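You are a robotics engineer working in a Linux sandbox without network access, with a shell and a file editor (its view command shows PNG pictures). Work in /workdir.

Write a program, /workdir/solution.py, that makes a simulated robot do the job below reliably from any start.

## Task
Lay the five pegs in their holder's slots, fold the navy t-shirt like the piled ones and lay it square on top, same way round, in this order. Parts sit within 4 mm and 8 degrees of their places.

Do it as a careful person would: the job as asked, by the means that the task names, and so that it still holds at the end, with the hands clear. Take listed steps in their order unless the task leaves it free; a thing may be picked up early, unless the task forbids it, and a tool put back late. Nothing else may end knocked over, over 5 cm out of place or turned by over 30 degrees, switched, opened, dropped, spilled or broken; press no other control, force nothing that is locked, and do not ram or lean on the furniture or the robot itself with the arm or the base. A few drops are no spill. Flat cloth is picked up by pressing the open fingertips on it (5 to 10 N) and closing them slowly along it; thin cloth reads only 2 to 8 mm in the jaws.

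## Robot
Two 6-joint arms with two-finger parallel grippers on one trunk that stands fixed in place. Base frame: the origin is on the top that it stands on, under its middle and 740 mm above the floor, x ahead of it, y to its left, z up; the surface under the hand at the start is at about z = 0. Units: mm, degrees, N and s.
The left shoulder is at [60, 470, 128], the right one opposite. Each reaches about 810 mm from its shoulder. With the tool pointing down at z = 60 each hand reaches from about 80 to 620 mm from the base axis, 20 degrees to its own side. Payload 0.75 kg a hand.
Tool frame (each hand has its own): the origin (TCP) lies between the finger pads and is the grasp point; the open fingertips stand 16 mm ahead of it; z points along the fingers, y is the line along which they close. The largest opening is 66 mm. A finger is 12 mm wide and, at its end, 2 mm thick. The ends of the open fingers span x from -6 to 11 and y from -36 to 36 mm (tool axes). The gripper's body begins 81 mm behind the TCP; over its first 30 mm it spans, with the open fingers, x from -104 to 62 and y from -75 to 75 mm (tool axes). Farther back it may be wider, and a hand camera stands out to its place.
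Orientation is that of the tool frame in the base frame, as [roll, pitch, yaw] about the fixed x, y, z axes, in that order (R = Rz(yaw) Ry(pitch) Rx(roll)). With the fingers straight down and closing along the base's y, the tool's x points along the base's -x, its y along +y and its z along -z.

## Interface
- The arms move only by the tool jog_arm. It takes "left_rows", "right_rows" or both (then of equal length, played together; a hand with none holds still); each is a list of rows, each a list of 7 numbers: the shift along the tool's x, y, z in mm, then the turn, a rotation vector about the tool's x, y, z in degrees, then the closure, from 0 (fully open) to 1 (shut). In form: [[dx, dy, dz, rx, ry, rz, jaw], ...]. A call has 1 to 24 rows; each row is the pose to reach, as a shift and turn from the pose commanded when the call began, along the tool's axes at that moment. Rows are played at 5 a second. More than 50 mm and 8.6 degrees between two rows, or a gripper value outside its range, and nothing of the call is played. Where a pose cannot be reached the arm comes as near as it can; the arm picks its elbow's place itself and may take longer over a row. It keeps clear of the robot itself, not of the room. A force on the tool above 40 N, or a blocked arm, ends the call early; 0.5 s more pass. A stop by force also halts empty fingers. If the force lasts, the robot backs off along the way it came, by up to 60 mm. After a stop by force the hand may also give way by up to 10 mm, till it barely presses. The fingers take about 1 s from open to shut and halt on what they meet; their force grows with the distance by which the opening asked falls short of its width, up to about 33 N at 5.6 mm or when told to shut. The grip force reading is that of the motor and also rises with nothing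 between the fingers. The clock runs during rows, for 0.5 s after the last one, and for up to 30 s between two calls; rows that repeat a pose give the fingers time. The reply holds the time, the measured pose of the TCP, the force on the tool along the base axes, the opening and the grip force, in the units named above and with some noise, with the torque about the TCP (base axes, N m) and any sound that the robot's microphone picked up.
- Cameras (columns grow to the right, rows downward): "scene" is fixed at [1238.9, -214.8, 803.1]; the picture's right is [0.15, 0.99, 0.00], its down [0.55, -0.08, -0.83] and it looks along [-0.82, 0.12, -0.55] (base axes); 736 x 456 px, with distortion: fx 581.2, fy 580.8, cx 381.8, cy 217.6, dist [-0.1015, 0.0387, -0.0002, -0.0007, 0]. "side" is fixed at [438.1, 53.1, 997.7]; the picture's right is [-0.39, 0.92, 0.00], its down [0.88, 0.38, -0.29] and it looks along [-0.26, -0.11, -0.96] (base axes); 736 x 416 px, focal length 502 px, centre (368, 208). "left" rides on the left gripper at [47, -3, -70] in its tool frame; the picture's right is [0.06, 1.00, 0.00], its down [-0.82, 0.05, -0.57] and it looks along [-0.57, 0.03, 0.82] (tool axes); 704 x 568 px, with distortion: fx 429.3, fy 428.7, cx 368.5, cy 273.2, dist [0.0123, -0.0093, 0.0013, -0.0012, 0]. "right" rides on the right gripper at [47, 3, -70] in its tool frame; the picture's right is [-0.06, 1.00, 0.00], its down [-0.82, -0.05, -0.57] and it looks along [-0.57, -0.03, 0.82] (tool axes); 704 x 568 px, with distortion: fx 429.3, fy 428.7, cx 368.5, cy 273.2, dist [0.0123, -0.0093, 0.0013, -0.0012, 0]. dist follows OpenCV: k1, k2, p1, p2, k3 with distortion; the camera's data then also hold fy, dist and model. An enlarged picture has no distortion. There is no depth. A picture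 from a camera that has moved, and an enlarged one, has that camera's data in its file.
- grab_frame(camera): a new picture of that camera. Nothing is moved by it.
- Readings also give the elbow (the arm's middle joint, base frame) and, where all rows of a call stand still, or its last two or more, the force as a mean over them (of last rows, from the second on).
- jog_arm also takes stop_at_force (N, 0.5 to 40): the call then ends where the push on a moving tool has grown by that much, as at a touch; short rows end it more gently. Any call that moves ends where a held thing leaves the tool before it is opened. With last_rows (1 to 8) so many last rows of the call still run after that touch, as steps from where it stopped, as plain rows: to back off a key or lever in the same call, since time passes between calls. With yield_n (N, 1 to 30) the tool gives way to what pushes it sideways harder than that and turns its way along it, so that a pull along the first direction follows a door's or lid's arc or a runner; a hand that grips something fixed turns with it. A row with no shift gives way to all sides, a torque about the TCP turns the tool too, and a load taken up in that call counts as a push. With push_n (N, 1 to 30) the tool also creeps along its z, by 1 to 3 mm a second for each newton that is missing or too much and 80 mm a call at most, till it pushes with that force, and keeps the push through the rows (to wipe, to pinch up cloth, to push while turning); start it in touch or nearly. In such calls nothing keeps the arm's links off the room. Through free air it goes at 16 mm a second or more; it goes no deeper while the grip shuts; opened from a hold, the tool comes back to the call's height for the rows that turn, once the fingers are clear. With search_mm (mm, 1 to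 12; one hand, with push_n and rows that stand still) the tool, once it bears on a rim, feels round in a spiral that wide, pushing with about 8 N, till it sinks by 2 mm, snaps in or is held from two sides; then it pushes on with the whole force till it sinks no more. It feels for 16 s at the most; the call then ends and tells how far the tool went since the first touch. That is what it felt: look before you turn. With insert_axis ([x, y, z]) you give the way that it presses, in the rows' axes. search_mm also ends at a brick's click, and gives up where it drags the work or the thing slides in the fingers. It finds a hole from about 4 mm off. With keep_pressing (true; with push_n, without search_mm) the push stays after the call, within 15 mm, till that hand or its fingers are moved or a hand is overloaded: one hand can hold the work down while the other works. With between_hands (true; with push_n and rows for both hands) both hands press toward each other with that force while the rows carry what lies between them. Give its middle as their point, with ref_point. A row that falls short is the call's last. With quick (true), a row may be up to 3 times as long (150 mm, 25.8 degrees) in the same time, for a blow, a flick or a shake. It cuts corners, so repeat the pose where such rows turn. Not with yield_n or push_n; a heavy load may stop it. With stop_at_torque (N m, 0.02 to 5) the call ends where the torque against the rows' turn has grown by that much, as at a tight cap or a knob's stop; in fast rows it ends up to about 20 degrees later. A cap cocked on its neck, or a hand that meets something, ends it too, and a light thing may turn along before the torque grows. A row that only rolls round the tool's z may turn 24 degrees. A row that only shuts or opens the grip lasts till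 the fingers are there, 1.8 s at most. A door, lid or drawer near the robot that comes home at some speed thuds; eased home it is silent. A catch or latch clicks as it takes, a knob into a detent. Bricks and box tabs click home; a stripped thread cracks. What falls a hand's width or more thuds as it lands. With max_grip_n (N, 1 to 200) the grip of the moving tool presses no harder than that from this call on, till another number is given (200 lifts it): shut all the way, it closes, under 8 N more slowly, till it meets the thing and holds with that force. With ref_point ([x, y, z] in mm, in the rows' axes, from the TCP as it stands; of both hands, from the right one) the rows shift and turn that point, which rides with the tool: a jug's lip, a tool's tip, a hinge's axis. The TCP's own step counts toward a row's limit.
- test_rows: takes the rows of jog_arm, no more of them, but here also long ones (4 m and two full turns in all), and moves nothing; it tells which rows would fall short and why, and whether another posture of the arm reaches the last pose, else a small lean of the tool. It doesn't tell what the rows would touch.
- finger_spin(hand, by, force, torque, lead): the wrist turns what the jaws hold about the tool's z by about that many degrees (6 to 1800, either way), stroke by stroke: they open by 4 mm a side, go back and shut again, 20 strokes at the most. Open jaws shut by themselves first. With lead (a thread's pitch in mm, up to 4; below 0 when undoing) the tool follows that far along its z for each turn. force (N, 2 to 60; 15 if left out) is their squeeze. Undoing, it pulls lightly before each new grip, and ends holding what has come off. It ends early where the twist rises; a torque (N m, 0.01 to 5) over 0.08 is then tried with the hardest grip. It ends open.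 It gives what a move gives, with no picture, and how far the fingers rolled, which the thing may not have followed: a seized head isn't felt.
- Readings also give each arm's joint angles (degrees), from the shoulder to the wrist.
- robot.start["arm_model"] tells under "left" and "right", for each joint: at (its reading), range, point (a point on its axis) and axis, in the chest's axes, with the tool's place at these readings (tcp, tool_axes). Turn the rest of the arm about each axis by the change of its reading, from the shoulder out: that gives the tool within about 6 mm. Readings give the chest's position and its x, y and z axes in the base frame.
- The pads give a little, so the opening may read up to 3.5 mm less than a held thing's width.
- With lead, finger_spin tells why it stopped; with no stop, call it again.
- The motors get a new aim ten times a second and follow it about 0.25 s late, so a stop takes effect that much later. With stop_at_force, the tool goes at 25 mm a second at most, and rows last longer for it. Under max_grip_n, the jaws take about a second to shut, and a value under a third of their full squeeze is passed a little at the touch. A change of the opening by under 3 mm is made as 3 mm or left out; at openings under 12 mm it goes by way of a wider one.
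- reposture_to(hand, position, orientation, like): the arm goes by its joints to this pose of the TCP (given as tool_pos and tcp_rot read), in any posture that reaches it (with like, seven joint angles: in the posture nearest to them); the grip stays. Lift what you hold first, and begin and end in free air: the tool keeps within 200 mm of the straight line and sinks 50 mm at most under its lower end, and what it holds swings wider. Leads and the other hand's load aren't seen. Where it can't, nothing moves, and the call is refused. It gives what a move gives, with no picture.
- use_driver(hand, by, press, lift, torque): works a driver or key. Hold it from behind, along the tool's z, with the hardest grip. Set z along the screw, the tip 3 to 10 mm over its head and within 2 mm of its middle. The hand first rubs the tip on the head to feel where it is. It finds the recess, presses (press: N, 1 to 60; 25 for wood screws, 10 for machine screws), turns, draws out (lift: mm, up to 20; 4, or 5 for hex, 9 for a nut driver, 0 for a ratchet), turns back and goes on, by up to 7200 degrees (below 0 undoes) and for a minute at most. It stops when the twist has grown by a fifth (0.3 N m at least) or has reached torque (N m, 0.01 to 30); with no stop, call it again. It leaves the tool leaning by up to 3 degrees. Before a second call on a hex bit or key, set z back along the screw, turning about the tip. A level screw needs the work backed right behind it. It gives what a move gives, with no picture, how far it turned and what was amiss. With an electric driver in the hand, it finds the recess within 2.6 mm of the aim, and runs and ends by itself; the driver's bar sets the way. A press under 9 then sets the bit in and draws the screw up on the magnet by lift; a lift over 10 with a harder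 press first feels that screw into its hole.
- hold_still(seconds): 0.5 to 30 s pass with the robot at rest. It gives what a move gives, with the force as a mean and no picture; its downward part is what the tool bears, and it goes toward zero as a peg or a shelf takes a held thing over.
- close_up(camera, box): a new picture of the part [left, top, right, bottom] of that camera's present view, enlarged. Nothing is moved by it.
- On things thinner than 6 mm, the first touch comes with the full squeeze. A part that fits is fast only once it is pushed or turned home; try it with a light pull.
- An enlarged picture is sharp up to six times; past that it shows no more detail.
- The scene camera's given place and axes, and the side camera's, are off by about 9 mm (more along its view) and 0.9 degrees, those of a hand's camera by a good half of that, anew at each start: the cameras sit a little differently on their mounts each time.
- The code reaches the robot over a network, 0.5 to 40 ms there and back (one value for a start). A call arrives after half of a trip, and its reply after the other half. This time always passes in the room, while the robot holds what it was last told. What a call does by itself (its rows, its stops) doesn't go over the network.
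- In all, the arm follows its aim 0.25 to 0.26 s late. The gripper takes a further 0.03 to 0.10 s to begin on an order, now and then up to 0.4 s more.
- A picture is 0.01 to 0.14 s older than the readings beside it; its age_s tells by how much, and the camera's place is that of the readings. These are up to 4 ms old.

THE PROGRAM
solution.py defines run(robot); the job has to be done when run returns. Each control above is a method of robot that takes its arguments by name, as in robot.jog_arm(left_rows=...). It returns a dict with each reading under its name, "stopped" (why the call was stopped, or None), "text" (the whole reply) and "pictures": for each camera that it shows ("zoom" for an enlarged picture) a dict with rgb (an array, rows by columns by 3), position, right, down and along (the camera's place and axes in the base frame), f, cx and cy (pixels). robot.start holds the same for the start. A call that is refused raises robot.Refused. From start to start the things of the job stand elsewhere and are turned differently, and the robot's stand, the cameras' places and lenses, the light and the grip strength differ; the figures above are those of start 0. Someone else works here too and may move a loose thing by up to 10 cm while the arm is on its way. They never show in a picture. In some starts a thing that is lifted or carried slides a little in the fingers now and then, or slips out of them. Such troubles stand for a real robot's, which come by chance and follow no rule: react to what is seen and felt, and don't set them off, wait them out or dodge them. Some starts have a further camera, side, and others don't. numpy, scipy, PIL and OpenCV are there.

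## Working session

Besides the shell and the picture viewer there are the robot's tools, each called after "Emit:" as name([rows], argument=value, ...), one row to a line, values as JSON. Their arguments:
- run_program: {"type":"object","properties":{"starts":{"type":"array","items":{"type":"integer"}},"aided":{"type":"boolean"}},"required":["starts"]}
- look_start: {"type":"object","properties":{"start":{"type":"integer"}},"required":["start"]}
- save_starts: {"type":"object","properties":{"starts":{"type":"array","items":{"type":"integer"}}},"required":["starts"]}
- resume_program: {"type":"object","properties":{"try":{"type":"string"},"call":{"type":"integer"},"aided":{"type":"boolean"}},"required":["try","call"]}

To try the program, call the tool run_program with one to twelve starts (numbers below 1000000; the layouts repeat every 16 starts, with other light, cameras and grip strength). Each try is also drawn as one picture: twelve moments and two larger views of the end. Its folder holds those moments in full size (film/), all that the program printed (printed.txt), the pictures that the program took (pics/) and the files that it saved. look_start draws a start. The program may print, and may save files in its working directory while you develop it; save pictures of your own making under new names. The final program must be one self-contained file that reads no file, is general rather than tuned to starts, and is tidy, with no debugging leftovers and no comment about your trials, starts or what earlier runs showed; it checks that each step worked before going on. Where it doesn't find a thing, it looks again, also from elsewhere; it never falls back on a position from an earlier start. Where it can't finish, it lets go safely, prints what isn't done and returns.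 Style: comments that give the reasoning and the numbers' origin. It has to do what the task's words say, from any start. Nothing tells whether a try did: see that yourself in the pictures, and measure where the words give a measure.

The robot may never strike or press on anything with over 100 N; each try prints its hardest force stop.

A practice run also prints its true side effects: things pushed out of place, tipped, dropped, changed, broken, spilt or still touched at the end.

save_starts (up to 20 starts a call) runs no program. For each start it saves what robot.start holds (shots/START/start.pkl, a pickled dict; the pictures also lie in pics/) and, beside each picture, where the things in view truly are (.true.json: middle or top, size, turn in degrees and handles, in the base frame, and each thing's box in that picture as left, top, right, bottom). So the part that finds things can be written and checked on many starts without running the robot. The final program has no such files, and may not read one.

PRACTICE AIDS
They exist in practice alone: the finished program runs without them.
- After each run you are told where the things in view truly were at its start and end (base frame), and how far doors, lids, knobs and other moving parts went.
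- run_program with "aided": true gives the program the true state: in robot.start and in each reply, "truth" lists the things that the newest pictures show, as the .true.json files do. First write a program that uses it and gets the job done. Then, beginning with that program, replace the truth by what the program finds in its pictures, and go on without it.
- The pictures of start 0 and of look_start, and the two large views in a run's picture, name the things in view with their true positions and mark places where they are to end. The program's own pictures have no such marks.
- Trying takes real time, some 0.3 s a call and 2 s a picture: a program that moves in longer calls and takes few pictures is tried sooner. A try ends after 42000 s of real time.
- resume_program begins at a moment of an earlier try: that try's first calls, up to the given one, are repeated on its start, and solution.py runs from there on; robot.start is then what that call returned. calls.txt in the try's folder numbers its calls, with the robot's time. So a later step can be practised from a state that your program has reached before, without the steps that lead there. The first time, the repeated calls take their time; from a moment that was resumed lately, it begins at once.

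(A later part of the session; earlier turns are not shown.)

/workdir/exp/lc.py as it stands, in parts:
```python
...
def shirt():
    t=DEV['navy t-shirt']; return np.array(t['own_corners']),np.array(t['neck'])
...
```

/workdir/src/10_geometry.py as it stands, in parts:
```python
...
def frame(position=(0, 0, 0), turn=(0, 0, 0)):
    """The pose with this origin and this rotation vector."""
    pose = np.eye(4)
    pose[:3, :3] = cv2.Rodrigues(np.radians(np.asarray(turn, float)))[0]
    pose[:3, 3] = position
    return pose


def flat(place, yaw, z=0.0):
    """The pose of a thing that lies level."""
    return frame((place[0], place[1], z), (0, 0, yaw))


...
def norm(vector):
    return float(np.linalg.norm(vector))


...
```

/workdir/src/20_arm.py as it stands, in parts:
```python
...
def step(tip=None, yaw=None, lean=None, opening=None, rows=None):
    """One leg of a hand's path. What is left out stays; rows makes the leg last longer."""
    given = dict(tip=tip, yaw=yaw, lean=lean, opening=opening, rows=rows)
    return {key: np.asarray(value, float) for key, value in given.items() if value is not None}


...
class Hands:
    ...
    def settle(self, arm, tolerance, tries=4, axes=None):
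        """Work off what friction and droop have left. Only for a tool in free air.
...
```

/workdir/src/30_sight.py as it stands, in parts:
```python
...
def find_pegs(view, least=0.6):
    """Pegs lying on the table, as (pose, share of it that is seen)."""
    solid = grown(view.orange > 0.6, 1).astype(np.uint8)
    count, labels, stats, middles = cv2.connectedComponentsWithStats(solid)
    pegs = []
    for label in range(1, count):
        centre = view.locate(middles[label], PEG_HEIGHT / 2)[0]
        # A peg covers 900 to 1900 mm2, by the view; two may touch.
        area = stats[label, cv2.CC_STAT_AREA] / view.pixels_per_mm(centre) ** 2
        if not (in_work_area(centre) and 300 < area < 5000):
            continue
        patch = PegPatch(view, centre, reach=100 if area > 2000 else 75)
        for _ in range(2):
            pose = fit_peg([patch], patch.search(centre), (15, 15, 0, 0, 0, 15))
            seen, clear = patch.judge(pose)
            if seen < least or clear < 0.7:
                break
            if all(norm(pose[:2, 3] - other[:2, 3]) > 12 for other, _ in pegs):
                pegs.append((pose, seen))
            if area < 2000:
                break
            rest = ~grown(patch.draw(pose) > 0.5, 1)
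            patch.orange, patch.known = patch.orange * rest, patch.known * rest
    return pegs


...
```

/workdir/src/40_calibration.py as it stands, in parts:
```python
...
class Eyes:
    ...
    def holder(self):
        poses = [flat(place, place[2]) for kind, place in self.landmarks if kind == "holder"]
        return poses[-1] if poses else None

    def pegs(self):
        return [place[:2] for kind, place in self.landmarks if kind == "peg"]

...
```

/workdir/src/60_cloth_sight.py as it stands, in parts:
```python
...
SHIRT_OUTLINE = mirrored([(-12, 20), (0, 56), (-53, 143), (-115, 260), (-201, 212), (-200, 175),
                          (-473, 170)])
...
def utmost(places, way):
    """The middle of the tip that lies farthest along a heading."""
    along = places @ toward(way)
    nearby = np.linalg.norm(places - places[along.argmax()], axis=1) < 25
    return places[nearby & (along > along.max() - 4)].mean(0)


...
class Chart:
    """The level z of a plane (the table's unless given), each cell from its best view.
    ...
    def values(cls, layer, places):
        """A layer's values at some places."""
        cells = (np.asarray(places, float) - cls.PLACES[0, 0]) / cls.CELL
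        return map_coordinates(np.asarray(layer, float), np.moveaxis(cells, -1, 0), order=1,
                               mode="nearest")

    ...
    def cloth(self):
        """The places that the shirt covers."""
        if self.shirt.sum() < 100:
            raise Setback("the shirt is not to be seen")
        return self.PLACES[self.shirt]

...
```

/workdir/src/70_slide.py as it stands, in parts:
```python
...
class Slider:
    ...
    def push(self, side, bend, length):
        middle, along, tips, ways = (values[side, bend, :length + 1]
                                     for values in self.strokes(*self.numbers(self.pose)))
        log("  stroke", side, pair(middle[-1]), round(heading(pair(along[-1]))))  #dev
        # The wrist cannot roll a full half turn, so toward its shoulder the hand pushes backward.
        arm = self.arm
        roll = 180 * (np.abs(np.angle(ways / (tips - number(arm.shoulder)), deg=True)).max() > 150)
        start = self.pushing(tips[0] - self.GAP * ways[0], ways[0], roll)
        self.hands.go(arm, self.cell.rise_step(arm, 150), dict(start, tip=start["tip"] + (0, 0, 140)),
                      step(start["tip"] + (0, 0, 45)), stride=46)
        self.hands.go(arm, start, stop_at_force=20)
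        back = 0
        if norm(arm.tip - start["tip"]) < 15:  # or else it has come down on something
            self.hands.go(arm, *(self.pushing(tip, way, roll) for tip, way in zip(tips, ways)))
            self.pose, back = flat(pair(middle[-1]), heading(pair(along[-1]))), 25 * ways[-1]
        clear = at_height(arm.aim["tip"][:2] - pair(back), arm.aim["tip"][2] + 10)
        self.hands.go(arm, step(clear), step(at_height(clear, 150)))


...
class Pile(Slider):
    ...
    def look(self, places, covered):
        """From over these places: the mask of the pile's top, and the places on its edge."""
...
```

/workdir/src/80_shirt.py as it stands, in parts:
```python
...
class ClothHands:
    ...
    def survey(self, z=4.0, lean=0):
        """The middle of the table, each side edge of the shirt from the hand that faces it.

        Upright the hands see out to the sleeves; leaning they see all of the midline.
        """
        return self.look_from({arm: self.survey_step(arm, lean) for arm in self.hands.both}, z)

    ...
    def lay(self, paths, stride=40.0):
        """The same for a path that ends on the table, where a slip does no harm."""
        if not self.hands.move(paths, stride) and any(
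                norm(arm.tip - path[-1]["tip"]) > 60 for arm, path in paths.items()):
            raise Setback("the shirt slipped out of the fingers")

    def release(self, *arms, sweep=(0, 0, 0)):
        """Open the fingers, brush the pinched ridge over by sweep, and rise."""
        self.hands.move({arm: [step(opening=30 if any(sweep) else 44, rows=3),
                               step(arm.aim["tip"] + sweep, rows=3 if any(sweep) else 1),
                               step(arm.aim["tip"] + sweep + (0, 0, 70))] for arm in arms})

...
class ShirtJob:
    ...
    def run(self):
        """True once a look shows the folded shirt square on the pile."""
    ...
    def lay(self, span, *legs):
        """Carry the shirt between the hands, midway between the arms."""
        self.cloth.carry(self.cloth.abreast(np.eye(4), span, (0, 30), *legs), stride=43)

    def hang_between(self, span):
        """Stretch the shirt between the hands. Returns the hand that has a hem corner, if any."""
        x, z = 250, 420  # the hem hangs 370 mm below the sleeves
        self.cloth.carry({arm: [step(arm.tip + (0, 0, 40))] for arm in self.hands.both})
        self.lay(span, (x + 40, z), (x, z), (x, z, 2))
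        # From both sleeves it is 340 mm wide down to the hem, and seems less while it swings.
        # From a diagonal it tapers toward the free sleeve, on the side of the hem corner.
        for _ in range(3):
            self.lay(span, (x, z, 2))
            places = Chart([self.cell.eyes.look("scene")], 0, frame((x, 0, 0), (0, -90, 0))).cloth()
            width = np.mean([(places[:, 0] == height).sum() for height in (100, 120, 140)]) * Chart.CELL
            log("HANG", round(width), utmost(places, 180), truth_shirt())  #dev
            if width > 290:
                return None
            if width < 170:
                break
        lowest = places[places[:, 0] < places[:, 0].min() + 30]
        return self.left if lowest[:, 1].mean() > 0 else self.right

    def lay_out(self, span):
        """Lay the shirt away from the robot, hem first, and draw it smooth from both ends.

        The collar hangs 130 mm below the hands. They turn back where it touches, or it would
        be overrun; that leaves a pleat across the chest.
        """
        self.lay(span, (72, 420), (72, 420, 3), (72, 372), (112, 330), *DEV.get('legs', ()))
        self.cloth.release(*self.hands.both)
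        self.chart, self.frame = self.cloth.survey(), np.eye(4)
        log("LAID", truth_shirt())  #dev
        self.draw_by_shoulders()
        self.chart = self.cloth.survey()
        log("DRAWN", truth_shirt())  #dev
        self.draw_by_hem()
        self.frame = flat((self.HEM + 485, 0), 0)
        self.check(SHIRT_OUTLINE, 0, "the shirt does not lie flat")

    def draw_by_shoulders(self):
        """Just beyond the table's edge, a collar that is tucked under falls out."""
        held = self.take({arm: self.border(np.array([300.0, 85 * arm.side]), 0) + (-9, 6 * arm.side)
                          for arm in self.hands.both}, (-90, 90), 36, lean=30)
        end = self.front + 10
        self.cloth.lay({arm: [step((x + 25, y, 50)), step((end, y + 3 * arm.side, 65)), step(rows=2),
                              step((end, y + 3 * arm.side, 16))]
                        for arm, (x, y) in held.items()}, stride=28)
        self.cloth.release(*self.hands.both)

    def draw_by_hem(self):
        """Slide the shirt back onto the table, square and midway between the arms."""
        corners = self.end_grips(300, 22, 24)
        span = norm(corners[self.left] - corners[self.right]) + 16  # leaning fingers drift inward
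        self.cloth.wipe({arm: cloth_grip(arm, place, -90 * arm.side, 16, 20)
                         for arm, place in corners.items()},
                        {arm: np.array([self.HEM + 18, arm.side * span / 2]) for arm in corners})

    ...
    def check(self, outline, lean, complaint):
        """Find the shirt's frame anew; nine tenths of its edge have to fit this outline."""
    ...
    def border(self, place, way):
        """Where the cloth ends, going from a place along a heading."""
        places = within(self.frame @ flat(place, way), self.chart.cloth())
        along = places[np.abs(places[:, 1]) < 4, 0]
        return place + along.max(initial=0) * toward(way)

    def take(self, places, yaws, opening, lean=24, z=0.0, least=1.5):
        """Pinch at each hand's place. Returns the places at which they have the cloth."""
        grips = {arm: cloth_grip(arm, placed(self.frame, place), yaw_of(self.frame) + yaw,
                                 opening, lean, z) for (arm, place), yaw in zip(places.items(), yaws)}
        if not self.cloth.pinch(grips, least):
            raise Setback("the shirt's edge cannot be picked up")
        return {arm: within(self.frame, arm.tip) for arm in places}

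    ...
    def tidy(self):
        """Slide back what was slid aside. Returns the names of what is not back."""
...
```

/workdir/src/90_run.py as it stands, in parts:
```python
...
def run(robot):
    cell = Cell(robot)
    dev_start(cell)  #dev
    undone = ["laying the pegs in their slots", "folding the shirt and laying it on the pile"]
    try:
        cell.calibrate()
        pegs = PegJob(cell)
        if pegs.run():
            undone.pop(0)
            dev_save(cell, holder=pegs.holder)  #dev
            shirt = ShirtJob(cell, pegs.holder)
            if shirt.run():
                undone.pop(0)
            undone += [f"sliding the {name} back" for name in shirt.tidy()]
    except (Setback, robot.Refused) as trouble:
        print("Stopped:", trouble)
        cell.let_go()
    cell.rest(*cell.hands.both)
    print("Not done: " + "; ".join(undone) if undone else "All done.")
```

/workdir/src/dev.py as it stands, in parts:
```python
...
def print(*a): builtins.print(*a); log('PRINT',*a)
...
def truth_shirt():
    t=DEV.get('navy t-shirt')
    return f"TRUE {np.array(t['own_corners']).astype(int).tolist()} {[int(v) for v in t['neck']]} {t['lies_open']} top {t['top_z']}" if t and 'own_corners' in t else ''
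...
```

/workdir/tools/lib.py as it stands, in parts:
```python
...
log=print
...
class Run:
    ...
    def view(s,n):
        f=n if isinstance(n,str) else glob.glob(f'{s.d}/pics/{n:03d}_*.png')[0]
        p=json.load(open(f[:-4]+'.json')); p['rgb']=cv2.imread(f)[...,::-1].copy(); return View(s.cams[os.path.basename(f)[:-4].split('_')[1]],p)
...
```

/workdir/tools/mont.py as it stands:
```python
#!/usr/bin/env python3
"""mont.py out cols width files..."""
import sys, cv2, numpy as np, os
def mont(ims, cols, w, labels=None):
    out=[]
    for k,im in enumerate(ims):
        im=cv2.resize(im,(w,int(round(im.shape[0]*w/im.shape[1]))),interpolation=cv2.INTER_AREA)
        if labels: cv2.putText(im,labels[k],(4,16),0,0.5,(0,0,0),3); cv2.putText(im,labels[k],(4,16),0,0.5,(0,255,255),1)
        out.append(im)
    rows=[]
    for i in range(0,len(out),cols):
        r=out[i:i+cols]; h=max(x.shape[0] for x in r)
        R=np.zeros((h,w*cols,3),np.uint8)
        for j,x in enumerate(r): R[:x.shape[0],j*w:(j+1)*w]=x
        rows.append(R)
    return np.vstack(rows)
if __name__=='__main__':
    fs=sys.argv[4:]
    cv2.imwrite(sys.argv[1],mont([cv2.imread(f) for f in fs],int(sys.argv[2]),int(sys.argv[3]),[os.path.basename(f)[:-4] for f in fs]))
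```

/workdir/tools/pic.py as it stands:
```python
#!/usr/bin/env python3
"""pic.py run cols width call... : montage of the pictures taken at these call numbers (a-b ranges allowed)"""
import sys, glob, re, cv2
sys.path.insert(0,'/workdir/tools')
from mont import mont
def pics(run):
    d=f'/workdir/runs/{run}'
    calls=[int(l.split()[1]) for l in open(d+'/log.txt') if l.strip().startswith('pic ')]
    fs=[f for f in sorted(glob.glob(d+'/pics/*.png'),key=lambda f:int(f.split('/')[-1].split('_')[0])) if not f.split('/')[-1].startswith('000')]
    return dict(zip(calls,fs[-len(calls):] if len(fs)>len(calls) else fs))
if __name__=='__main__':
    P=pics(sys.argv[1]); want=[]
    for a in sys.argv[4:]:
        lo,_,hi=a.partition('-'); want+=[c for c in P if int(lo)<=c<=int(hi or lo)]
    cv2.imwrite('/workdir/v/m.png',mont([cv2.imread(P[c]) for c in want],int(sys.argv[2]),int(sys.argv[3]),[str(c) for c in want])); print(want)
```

```bash
cd /workdir && python3 tools/pic.py 057_start14 2 900 446 448 450 452; grep "^STACK" runs/057_start14/log.txt; cat tools/t_hang.py
```

```text
[446, 448, 450, 452]
STACK [-11.2  -4.9   3.2  -6.8] [14.3 -1.8] 8.903849774444097 TRUE [[234, 205, 48], [261, 348, 51], [290, 257, 46], [297, 279, 57]] [220, 275, 41] 0.28 top 80.0 TRUE (342,267,-2) (334,278,-5) BOX {'corners': [[103.0, -100.0], [108.0, 95.0], [-115.0, 107.0], [-100.0, -110.0]], 'own_corners': [[-106.0, -66.0], [-84.0, 78.0], [-52.0, -12.0], [-45.0, 10.0]], 'centre': [3.0, -2.0], 'neck': [-122.0, 4.0]}
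exec(open('/workdir/tools/lib.py').read())
from pic import pics
ims=[];lab=[]
def kind(l):
    c=np.array(eval(l[l.index('TRUE')+5:l.index(']]')+2])); o=np.argsort(-c[:,2])[:2]; o=sorted(o,key=lambda i:-c[i,1]); return '-'.join(['H1','H2','S2','S1'][i] for i in o)
for r in sys.argv[1:]:
    P=pics(r); L=open(f'/workdir/runs/{r}/log.txt').read().split('\n')
    R=Run(r,os.path.basename(sorted(glob.glob(f'/workdir/runs/{r}/*.pkl'))[-1])[:-4])
    for i,l in enumerate(L):
        if l.startswith('HANG'):
            c=int(L[i-1].split()[1]); v=R.view(P[c]); plane=frame((250,0,0),(0,-90,0)); ch=Chart([v],0,plane); p=ch.cloth(); low=p[p[:,0]<310]
            band=lambda z:(np.abs(p[:,0]-z)<1.5).sum()*2
            q=p[p[:,0]<420]; lo=lambda a,b:q[(q[:,1]>a)&(q[:,1]<b),0].min(initial=420); mid=np.median(q[:,1])
            print(r,c,kind(l),'area',len(q)*4//1000,'lowR',lo(-150,-110),'lowL',lo(110,150),'below200 R,L',[int(((q[:,0]<200)&(s*q[:,1]>60)).sum()*4/100) for s in(-1,1)],'w',[band(z) for z in (250,200,150,100)])
            ims.append(chart_picture(ch,[v],carry(plane,at_height(Chart.PLACES,0)))[::-1,320-190:320+190][90:]); lab.append(f'{r[4:]} {c} {kind(l)}')
cv2.imwrite('/workdir/v/m.png',mont(ims,4,450,lab))
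```

View /workdir/v/m.png

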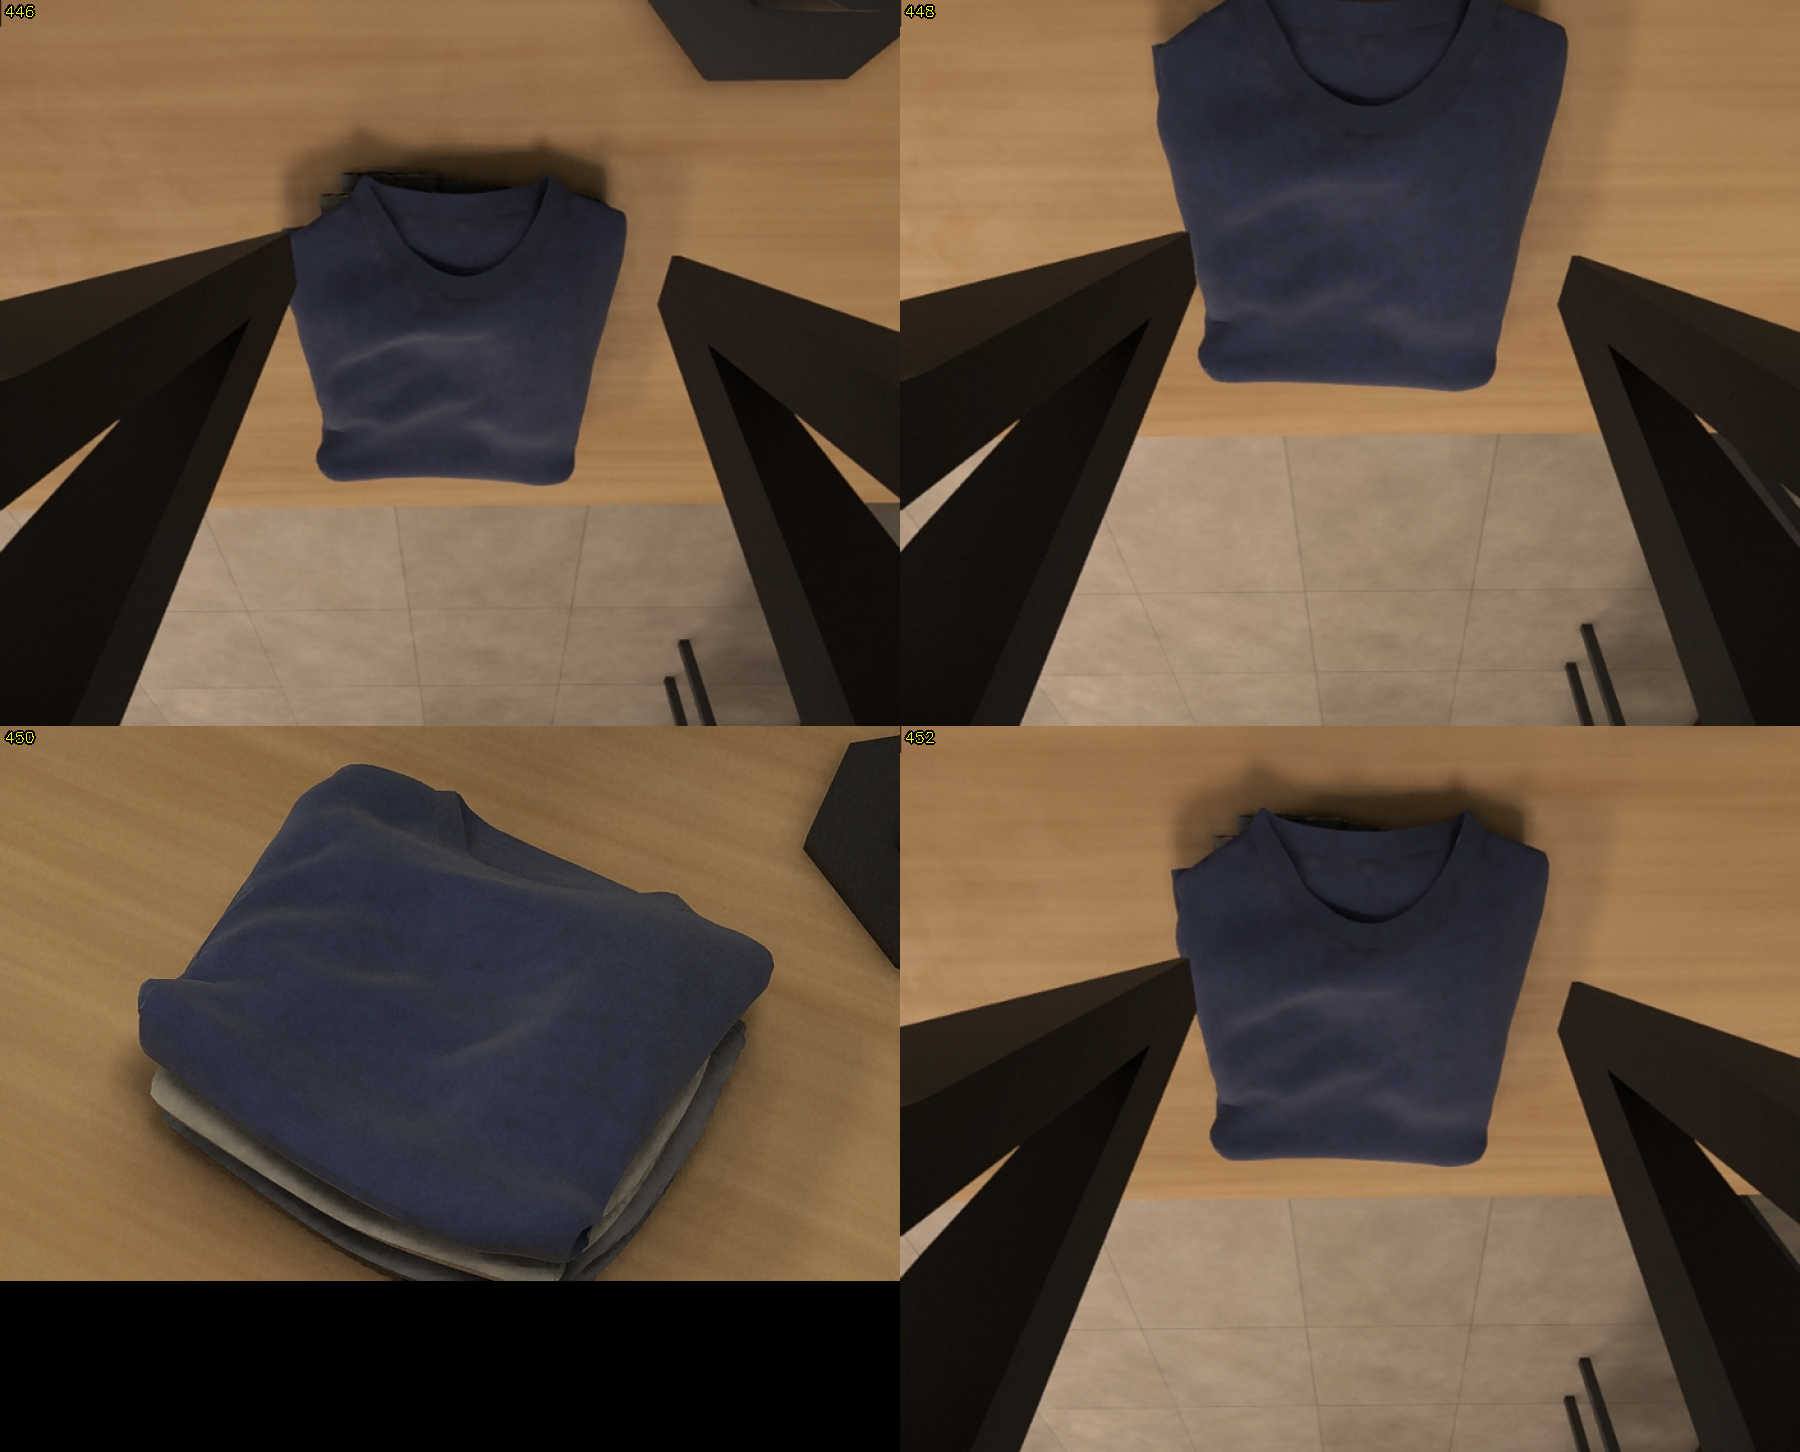

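```bash
cd /workdir && cat > tools/t_hang2.py <<'E'
exec(open('/workdir/tools/lib.py').read())
from pic import pics
def kind(l):
    c=np.array(eval(l[l.index('TRUE')+5:l.index(']]')+2])); o=np.argsort(-c[:,2])[:2]; o=sorted(o,key=lambda i:-c[i,1]); return '-'.join(['H1','H2','S2','S1'][i] for i in o)
for r in sys.argv[1:]:
    P=pics(r); L=open(f'/workdir/runs/{r}/log.txt').read().split('\n')
    R=Run(r,'room')
    for i,l in enumerate(L):
        if l.startswith('HANG'):
            c=int(L[i-1].split()[1]); v=R.view(P[c]); plane=frame((250,0,0),(0,-90,0)); ch=Chart([v],0,plane); p=ch.cloth()
            band=lambda z:(np.abs(p[:,0]-z)<1).sum()*2
            lo=p[:,0].min()
            print(r,c,kind(l),'low',lo,'abs',round(np.mean([band(z) for z in (100,120,140)])),'rel',[band(lo+z) for z in (20,30,40,50,60,80)])
E
python3 tools/t_hang2.py 055_start12 055_start4 057_start14 057_start15 2>&1 | tail -60
```

```text
055_start12 262 H2-S1 low 168.0 abs 0 rel [np.int64(70), np.int64(94), np.int64(118), np.int64(246), np.int64(260), np.int64(278)]
055_start12 281 S2-S1 low 222.0 abs 0 rel [np.int64(96), np.int64(118), np.int64(140), np.int64(162), np.int64(160), np.int64(202)]
055_start12 300 H2-S1 low 172.0 abs 0 rel [np.int64(50), np.int64(68), np.int64(86), np.int64(102), np.int64(118), np.int64(144)]
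055_start12 319 H2-S1 low 174.0 abs 0 rel [np.int64(56), np.int64(78), np.int64(96), np.int64(120), np.int64(134), np.int64(172)]
055_start12 338 H1-S1 low 116.0 abs 16 rel [np.int64(34), np.int64(42), np.int64(54), np.int64(66), np.int64(62), np.int64(74)]
055_start12 354 S2-S1 low 126.0 abs 12 rel [np.int64(58), np.int64(90), np.int64(122), np.int64(128), np.int64(132), np.int64(150)]
055_start12 370 H2-S1 low 170.0 abs 0 rel [np.int64(24), np.int64(26), np.int64(36), np.int64(64), np.int64(84), np.int64(102)]
055_start4 207 S2-S1 low 234.0 abs 0 rel [np.int64(220), np.int64(236), np.int64(252), np.int64(272), np.int64(288), np.int64(320)]
055_start4 223 H2-S1 low 96.0 abs 165 rel [np.int64(166), np.int64(194), np.int64(222), np.int64(234), np.int64(248), np.int64(274)]
055_start4 236 S2-S1 low 54.0 abs 346 rel [np.int64(348), np.int64(346), np.int64(346), np.int64(348), np.int64(346), np.int64(342)]
055_start4 249 S2-H1 low 74.0 abs 188 rel [np.int64(116), np.int64(150), np.int64(180), np.int64(206), np.int64(224), np.int64(256)]
055_start4 251 S2-H1 low 66.0 abs 207 rel [np.int64(112), np.int64(152), np.int64(180), np.int64(204), np.int64(228), np.int64(252)]
055_start4 253 S2-H1 low 62.0 abs 215 rel [np.int64(108), np.int64(148), np.int64(178), np.int64(200), np.int64(224), np.int64(252)]
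055_start4 266 S2-S1 low 48.0 abs 337 rel [np.int64(334), np.int64(334), np.int64(334), np.int64(336), np.int64(338), np.int64(338)]
057_start14 212 H2-S1 low 110.0 abs 71 rel [np.int64(96), np.int64(148), np.int64(176), np.int64(198), np.int64(228), np.int64(228)]
057_start14 226 S2-S1 low 64.0 abs 305 rel [np.int64(300), np.int64(304), np.int64(306), np.int64(306), np.int64(306), np.int64(306)]
057_start14 239 S2-H1 low 94.0 abs 145 rel [np.int64(156), np.int64(182), np.int64(208), np.int64(240), np.int64(246), np.int64(268)]
057_start14 253 S2-S1 low 66.0 abs 333 rel [np.int64(330), np.int64(328), np.int64(332), np.int64(334), np.int64(336), np.int64(332)]
057_start14 304 H2-S1 low 94.0 abs 157 rel [np.int64(158), np.int64(180), np.int64(196), np.int64(210), np.int64(224), np.int64(252)]
057_start14 318 S2-S1 low 62.0 abs 336 rel [np.int64(330), np.int64(334), np.int64(336), np.int64(338), np.int64(336), np.int64(336)]
057_start14 331 S2-H1 low 94.0 abs 155 rel [np.int64(138), np.int64(188), np.int64(214), np.int64(236), np.int64(248), np.int64(226)]
057_start14 345 S2-S1 low 58.0 abs 337 rel [np.int64(328), np.int64(328), np.int64(328), np.int64(334), np.int64(340), np.int64(338)]
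057_start15 216 S2-S1 low 32.0 abs 324 rel [np.int64(172), np.int64(294), np.int64(314), np.int64(322), np.int64(322), np.int64(322)]
057_start15 229 H2-S1 low 66.0 abs 247 rel [np.int64(224), np.int64(230), np.int64(236), np.int64(248), np.int64(252), np.int64(266)]
057_start15 231 H2-S1 low 56.0 abs 255 rel [np.int64(228), np.int64(230), np.int64(238), np.int64(244), np.int64(252), np.int64(264)]
057_start15 233 H2-S1 low 52.0 abs 261 rel [np.int64(232), np.int64(236), np.int64(240), np.int64(250), np.int64(256), np.int64(268)]
057_start15 247 S2-S1 low 30.0 abs 308 rel [np.int64(70), np.int64(214), np.int64(300), np.int64(308), np.int64(312), np.int64(296)]
057_start15 260 S2-H1 low 62.0 abs 207 rel [np.int64(106), np.int64(138), np.int64(168), np.int64(186), np.int64(208), np.int64(256)]
057_start15 262 S2-H1 low 58.0 abs 235 rel [np.int64(138), np.int64(166), np.int64(188), np.int64(208), np.int64(248), np.int64(262)]
057_start15 264 S2-H1 low 50.0 abs 241 rel [np.int64(128), np.int64(158), np.int64(178), np.int64(200), np.int64(218), np.int64(260)]
057_start15 278 S2-S1 low 68.0 abs 324 rel [np.int64(304), np.int64(318), np.int64(322), np.int64(324), np.int64(328), np.int64(324)]
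057_start15 326 S2-S1 low 126.0 abs 77 rel [np.int64(288), np.int64(308), np.int64(322), np.int64(322), np.int64(324), np.int64(326)]
057_start15 343 S2-H1 low 176.0 abs 0 rel [np.int64(42), np.int64(74), np.int64(92), np.int64(104), np.int64(128), np.int64(170)]
057_start15 379 S1-H2 low 120.0 abs 76 rel [np.int64(200), np.int64(228), np.int64(234), np.int64(244), np.int64(256), np.int64(280)]
057_start15 393 S1-S2 low 68.0 abs 303 rel [np.int64(214), np.int64(314), np.int64(274), np.int64(268), np.int64(314), np.int64(306)]
057_start15 406 H1-S2 low 92.0 abs 171 rel [np.int64(154), np.int64(192), np.int64(222), np.int64(236), np.int64(242), np.int64(230)]
057_start15 408 H1-S2 low 68.0 abs 218 rel [np.int64(122), np.int64(166), np.int64(202), np.int64(228), np.int64(242), np.int64(254)]
057_start15 410 H1-S2 low 62.0 abs 229 rel [np.int64(122), np.int64(166), np.int64(202), np.int64(228), np.int64(240), np.int64(254)]
057_start15 424 S1-S2 low 58.0 abs 329 rel [np.int64(318), np.int64(326), np.int64(328), np.int64(326), np.int64(326), np.int64(330)]
057_start15 472 H1-S2 low 64.0 abs 203 rel [np.int64(110), np.int64(152), np.int64(172), np.int64(190), np.int64(212), np.int64(250)]
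057_start15 474 H1-S2 low 44.0 abs 221 rel [np.int64(100), np.int64(132), np.int64(164), np.int64(180), np.int64(206), np.int64(242)]
057_start15 476 H1-S2 low 34.0 abs 221 rel [np.int64(90), np.int64(124), np.int64(156), np.int64(180), np.int64(196), np.int64(226)]
057_start15 490 S1-S2 low 82.0 abs 329 rel [np.int64(330), np.int64(328), np.int64(328), np.int64(328), np.int64(332), np.int64(336)]
057_start15 503 S1-H2 low 84.0 abs 197 rel [np.int64(160), np.int64(188), np.int64(212), np.int64(232), np.int64(246), np.int64(264)]
057_start15 505 S1-H2 low 72.0 abs 214 rel [np.int64(152), np.int64(176), np.int64(202), np.int64(228), np.int64(242), np.int64(260)]
057_start15 507 S1-H2 low 66.0 abs 219 rel [np.int64(142), np.int64(170), np.int64(196), np.int64(222), np.int64(238), np.int64(258)]
057_start15 521 S1-S2 low 62.0 abs 334 rel [np.int64(248), np.int64(332), np.int64(332), np.int64(334), np.int64(336), np.int64(336)]
```

```bash
cd /workdir && python3 - <<'E'
p='src/80_shirt.py'; s=open(p).read()
a=s.index("        for _ in range(3):\n            self.lay(span, (x, z, 2))"); b=s.index("        lowest = places[places[:, 0]")
s=s[:a]+'''        for _ in range(2):
            self.lay(span, (x, z, 2))
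            places = Chart([self.cell.eyes.look("scene")], 0, frame((x, 0, 0), (0, -90, 0))).cloth()
            heights = places[:, 0] - places[:, 0].min()
            width = np.mean([(heights == height).sum() for height in (40, 50, 60)]) * Chart.CELL
            log("HANG", round(width), utmost(places, 180), truth_shirt())  #dev
            if width > 270:
                return None
            if width < 230:
                break
        return self.left if places[heights < 30, 1].mean() > 0 else self.right
'''+s[s.index("\n    def lay_out(self, span):"):]
a=s.index('    def lay_out(self, span):'); b=s.index('    def draw_by_hem(self):')
s=s[:a]+'''    def lay_out(self, span):
        """Lay the shirt away from the robot, hem first, and draw it smooth from both ends.

        The collar hangs 130 mm below the hands. They go no farther once it touches, or it
        would be overrun; that leaves a pleat across the chest.
        """
        cuffs = 365
        self.lay(span, (72, 420), (72, 420, 3), (72, 372), (112, 330), (380, 135), (cuffs, 25))
        self.cloth.release(*self.hands.both)
        self.chart, self.frame = self.cloth.survey(), np.eye(4)
        log("LAID", truth_shirt())  #dev
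        self.draw_by_shoulders(cuffs)
        self.chart = self.cloth.survey()
        log("DRAWN", truth_shirt())  #dev
        self.draw_by_hem()
        self.frame = flat((self.HEM + 485, 0), 0)
        self.check(SHIRT_OUTLINE, 0, "the shirt does not lie flat")

    def draw_by_shoulders(self, cuffs):
        """Just beyond the table's edge, a collar that is tucked under falls out.

        The cuffs have to stay 35 mm short of that edge, lest the whole shirt slide off.
        """
        held = self.take({arm: self.border(np.array([300.0, 85 * arm.side]), 0) + (-9, 6 * arm.side)
                          for arm in self.hands.both}, (-90, 90), 36, lean=30)
        end = self.front + min(10, *(x - cuffs - 35 for x, _ in held.values()))
        self.cloth.lay({arm: [step((x + 25, y, 50)), step((end, y + 3 * arm.side, 65)), step(rows=2),
                              step((end, y + 3 * arm.side, 16))]
                        for arm, (x, y) in held.items()}, stride=28)
        self.cloth.release(*self.hands.both)

'''+s[b:]
open(p,'w').write(s)

p='src/70_slide.py'; s=open(p).read()
s=s.replace('''        if norm(arm.tip - start["tip"]) < 15:  # or else it has come down on something
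''','''        if norm(arm.tip - start["tip"]) < 15:  # or else it has come down on something
            self.hands.settle(arm, 2, tries=2, axes=np.eye(3)[2:])  # too low, they dig in
''')
open(p,'w').write(s)

p='src/90_run.py'; s=open(p).read()
s=s.replace('''    undone = ["laying the pegs in their slots", "folding the shirt and laying it on the pile"]
''','''    peg_step, shirt_step = "laying the pegs in their slots", "folding and stacking the shirt"
    undone = [peg_step, shirt_step]
''')
s=s.replace('''            undone.pop(0)
            dev_save''','''            undone.remove(peg_step)
            dev_save''').replace('''                undone.pop(0)
''','''                undone.remove(shirt_step)
''').replace('''in shirt.tidy()]
''','''in shirt.tidy()]
            pegs.holder = shirt.holder.pose
            if not pegs.run():  # they have to have stayed in their slots
                undone.append(peg_step)
''')
open(p,'w').write(s)
E
cat src/90_run.py; sed -n 172,241p src/40_calibration.py; python3 tools/build.py && python3 tools/lint.py
```

```text
# ------------------------------------------------------------------- the job

def run(robot):
    cell = Cell(robot)
    dev_start(cell)  #dev
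    peg_step, shirt_step = "laying the pegs in their slots", "folding and stacking the shirt"
    undone = [peg_step, shirt_step]
    try:
        cell.calibrate()
        pegs = PegJob(cell)
        if pegs.run():
            undone.remove(peg_step)
            dev_save(cell, holder=pegs.holder)  #dev
            shirt = ShirtJob(cell, pegs.holder)
            if shirt.run():
                undone.remove(shirt_step)
            undone += [f"sliding the {name} back" for name in shirt.tidy()]
            pegs.holder = shirt.holder.pose
            if not pegs.run():  # they have to have stayed in their slots
                undone.append(peg_step)
    except (Setback, robot.Refused) as trouble:
        print("Stopped:", trouble)
        cell.let_go()
    cell.rest(*cell.hands.both)
    print("Not done: " + "; ".join(undone) if undone else "All done.")
    STUDY_VIEWS = ((330, 0, 0), (270, 80, 0), (200, 0, -25), (270, -80, 0), (220, -140, 20),
                   (380, 0, 25), (200, 30, 10))

    def __init__(self, robot):
        self.robot = robot
        self.hands = Hands(robot)
        self.eyes = Eyes(robot, self.hands)
        self.left, self.right = self.hands.both

    def rest_step(self, arm):
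        """Ahead of the arm's own shoulder and high: clear of the other arm and of the view."""
        return step((270, arm.side * 500, 300), 0, (0, 0), FULL_OPENING)

    def rest(self, *arms):
        """Raise these hands and take them aside."""
        paths = {}
        for arm in arms:
            if norm(arm.aim["tip"] - self.rest_step(arm)["tip"]) > 1:
                paths[arm] = [self.rise_step(arm), self.rest_step(arm)]
        if paths:
            self.hands.move(paths, stride=46)

    def rise_step(self, arm, height=130):
        tip = arm.aim["tip"]
        return step(at_height(tip, max(tip[2], height)))

    def view_from(self, arm, pose_step):
        # The step is held for two rows more, since a picture is older than its readings.
        self.hands.go(arm, self.rise_step(arm), pose_step, step(rows=2), stride=46)
        return self.eyes.look(arm.name)

    def look_at(self, place, distance):
        """A view of a place on the table by the hand on whose side it is."""
        arm = self.left if place[1] > 0 else self.right
        self.rest(self.hands.other(arm))
        return self.view_from(arm, vantage(arm, place, distance) or self.rest_step(arm))

    def let_go(self):
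        """Lower what a hand still holds, open the fingers and rise."""
        for arm in self.hands.both:
            if arm.aim["opening"] < 5 and arm.width > 0.8:
                self.hands.go(arm, step(at_height(arm.aim["tip"], 25)), stop_at_force=15)
            if arm.aim["opening"] < 30:
                self.hands.go(arm, step(opening=30))
            self.hands.go(arm, self.rise_step(arm))

    def calibrate(self):
        for arm in self.hands.both:
            self.hands.anchor(arm)
        self.rest(*self.hands.both)
        self.eyes.study(self.eyes.look("scene"))
        for arm in self.hands.both:
            for number, (distance, turn, lean) in enumerate(self.STUDY_VIEWS):
                target = self._study_target(arm, number)
                pose_step = vantage(arm, target, distance, turn * arm.side, lean)
                if pose_step:
                    self.eyes.study(self.view_from(arm, pose_step))
            self.rest(arm)
        self.eyes.conclude()
        log_calibration(self)  #dev

    def _study_target(self, arm, number):
        """The holder or the nearest pegs by turns; failing both, the table ahead."""
        holder, pegs = self.eyes.holder(), self.eyes.pegs()
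        if holder is not None and number % 3 != 1 and norm(holder[:2, 3] - arm.shoulder[:2]) < 680:
            return holder[:2, 3]
        pegs.sort(key=lambda place: norm(place - arm.shoulder[:2]))
        return np.mean(pegs[:3], axis=0) if pegs else np.array([350, 150.0 * arm.side])


2392 lines
```

Emit:
run_program(starts=[12,13], aided=true)

```text
start 12: the program ran to its end; ended at 820 s after 507 calls; force stops 1, the hardest at 40 N; side effects: none; picture: runs/062_start12/film.png
truly, at the start (base frame, mm): peg holder middle [286.0, -221.0, 8.0], turned 95.0 degrees; line peg middle [286.0, -103.0, 8.0], turned 159.0 degrees; line peg middle [514.0, 51.0, 8.0], turned 88.0 degrees; line peg middle [387.0, -89.0, 8.0], turned 150.0 degrees; line peg middle [495.0, -49.0, 8.0], turned -74.0 degrees; line peg middle [403.0, 5.0, 8.0], turned 151.0 degrees; navy t-shirt middle [341.0, 284.0, 26.0], its own corners (two of the hem, then the upper outer ends) [[398.0, 302.0, 6.0], [368.0, 258.0, 2.0], [334.0, 318.0, 1.0], [330.0, 139.0, 7.0]], the middle of its top edge [298.0, 250.0, 2.0], 20% lying open
truly, at the end (base frame, mm): peg holder middle [291.0, -216.0, 8.0], turned 94.0 degrees; line peg middle [260.0, -219.0, 14.0], turned -82.0 degrees; line peg middle [324.0, -215.0, 14.0], turned 95.0 degrees; line peg middle [225.0, -222.0, 14.0], turned -84.0 degrees; line peg middle [358.0, -213.0, 14.0], turned -90.0 degrees; line peg middle [291.0, -218.0, 14.0], turned -86.0 degrees; navy t-shirt middle [354.0, 590.0, 54.0], its own corners (two of the hem, then the upper outer ends) [[218.0, 578.0, 49.0], [290.0, 682.0, 61.0], [306.0, 588.0, 46.0], [328.0, 635.0, 52.0]], the middle of its top edge [240.0, 629.0, 46.0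], 28% lying open; piled t-shirt middle [345.0, 587.0, 31.0], turned 68.0 degrees; piled t-shirt middle [337.0, 591.0, 10.0], turned 66.0 degrees
Shirt: the shirt hangs rolled up
All done.

start 13: the program ran to its end; ended at 711 s after 428 calls; force stops 0; side effects: none; picture: runs/062_start13/film.png
truly, at the start (base frame, mm): peg holder middle [410.0, -444.0, 8.0], turned -91.0 degrees; line peg middle [470.0, -299.0, 8.0], turned -68.0 degrees; line peg middle [342.0, -141.0, 8.0], turned -179.0 degrees; line peg middle [146.0, -336.0, 8.0], turned -119.0 degrees; line peg middle [267.0, -189.0, 8.0], turned -172.0 degrees; line peg middle [309.0, -278.0, 8.0], turned 62.0 degrees; navy t-shirt middle [318.0, 49.0, 26.0], its own corners (two of the hem, then the upper outer ends) [[368.0, 82.0, 6.0], [351.0, 31.0, 2.0], [302.0, 80.0, 1.0], [346.0, -94.0, 7.0]], the middle of its top edge [286.0, 4.0, 2.0], 20% lying open; piled t-shirt middle [351.0, 345.0, 31.0], turned 104.0 degrees; piled t-shirt middle [337.0, 344.0, 10.0], turned 101.0 degrees
truly, at the end (base frame, mm): peg holder middle [409.0, -446.0, 8.0], turned -90.0 degrees; line peg middle [476.0, -448.0, 14.0], turned 90.0 degrees; line peg middle [341.0, -446.0, 14.0], turned 90.0 degrees; line peg middle [409.0, -446.0, 14.0], turned 90.0 degrees; line peg middle [374.0, -447.0, 14.0], turned 90.0 degrees; line peg middle [442.0, -448.0, 14.0], turned 90.0 degrees; navy t-shirt middle [355.0, 345.0, 55.0], its own corners (two of the hem, then the upper outer ends) [[254.0, 275.0, 46.0], [248.0, 382.0, 59.0], [313.0, 309.0, 46.0], [302.0, 353.0, 51.0]], the middle of its top edge [235.0, 327.0, 42.0], 28% lying open; piled t-shirt middle [351.0, 344.0, 31.0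], turned 102.0 degrees; piled t-shirt middle [337.0, 340.0, 10.0], turned 100.0 degrees
Shirt: the shirt hangs rolled up
All done.
```

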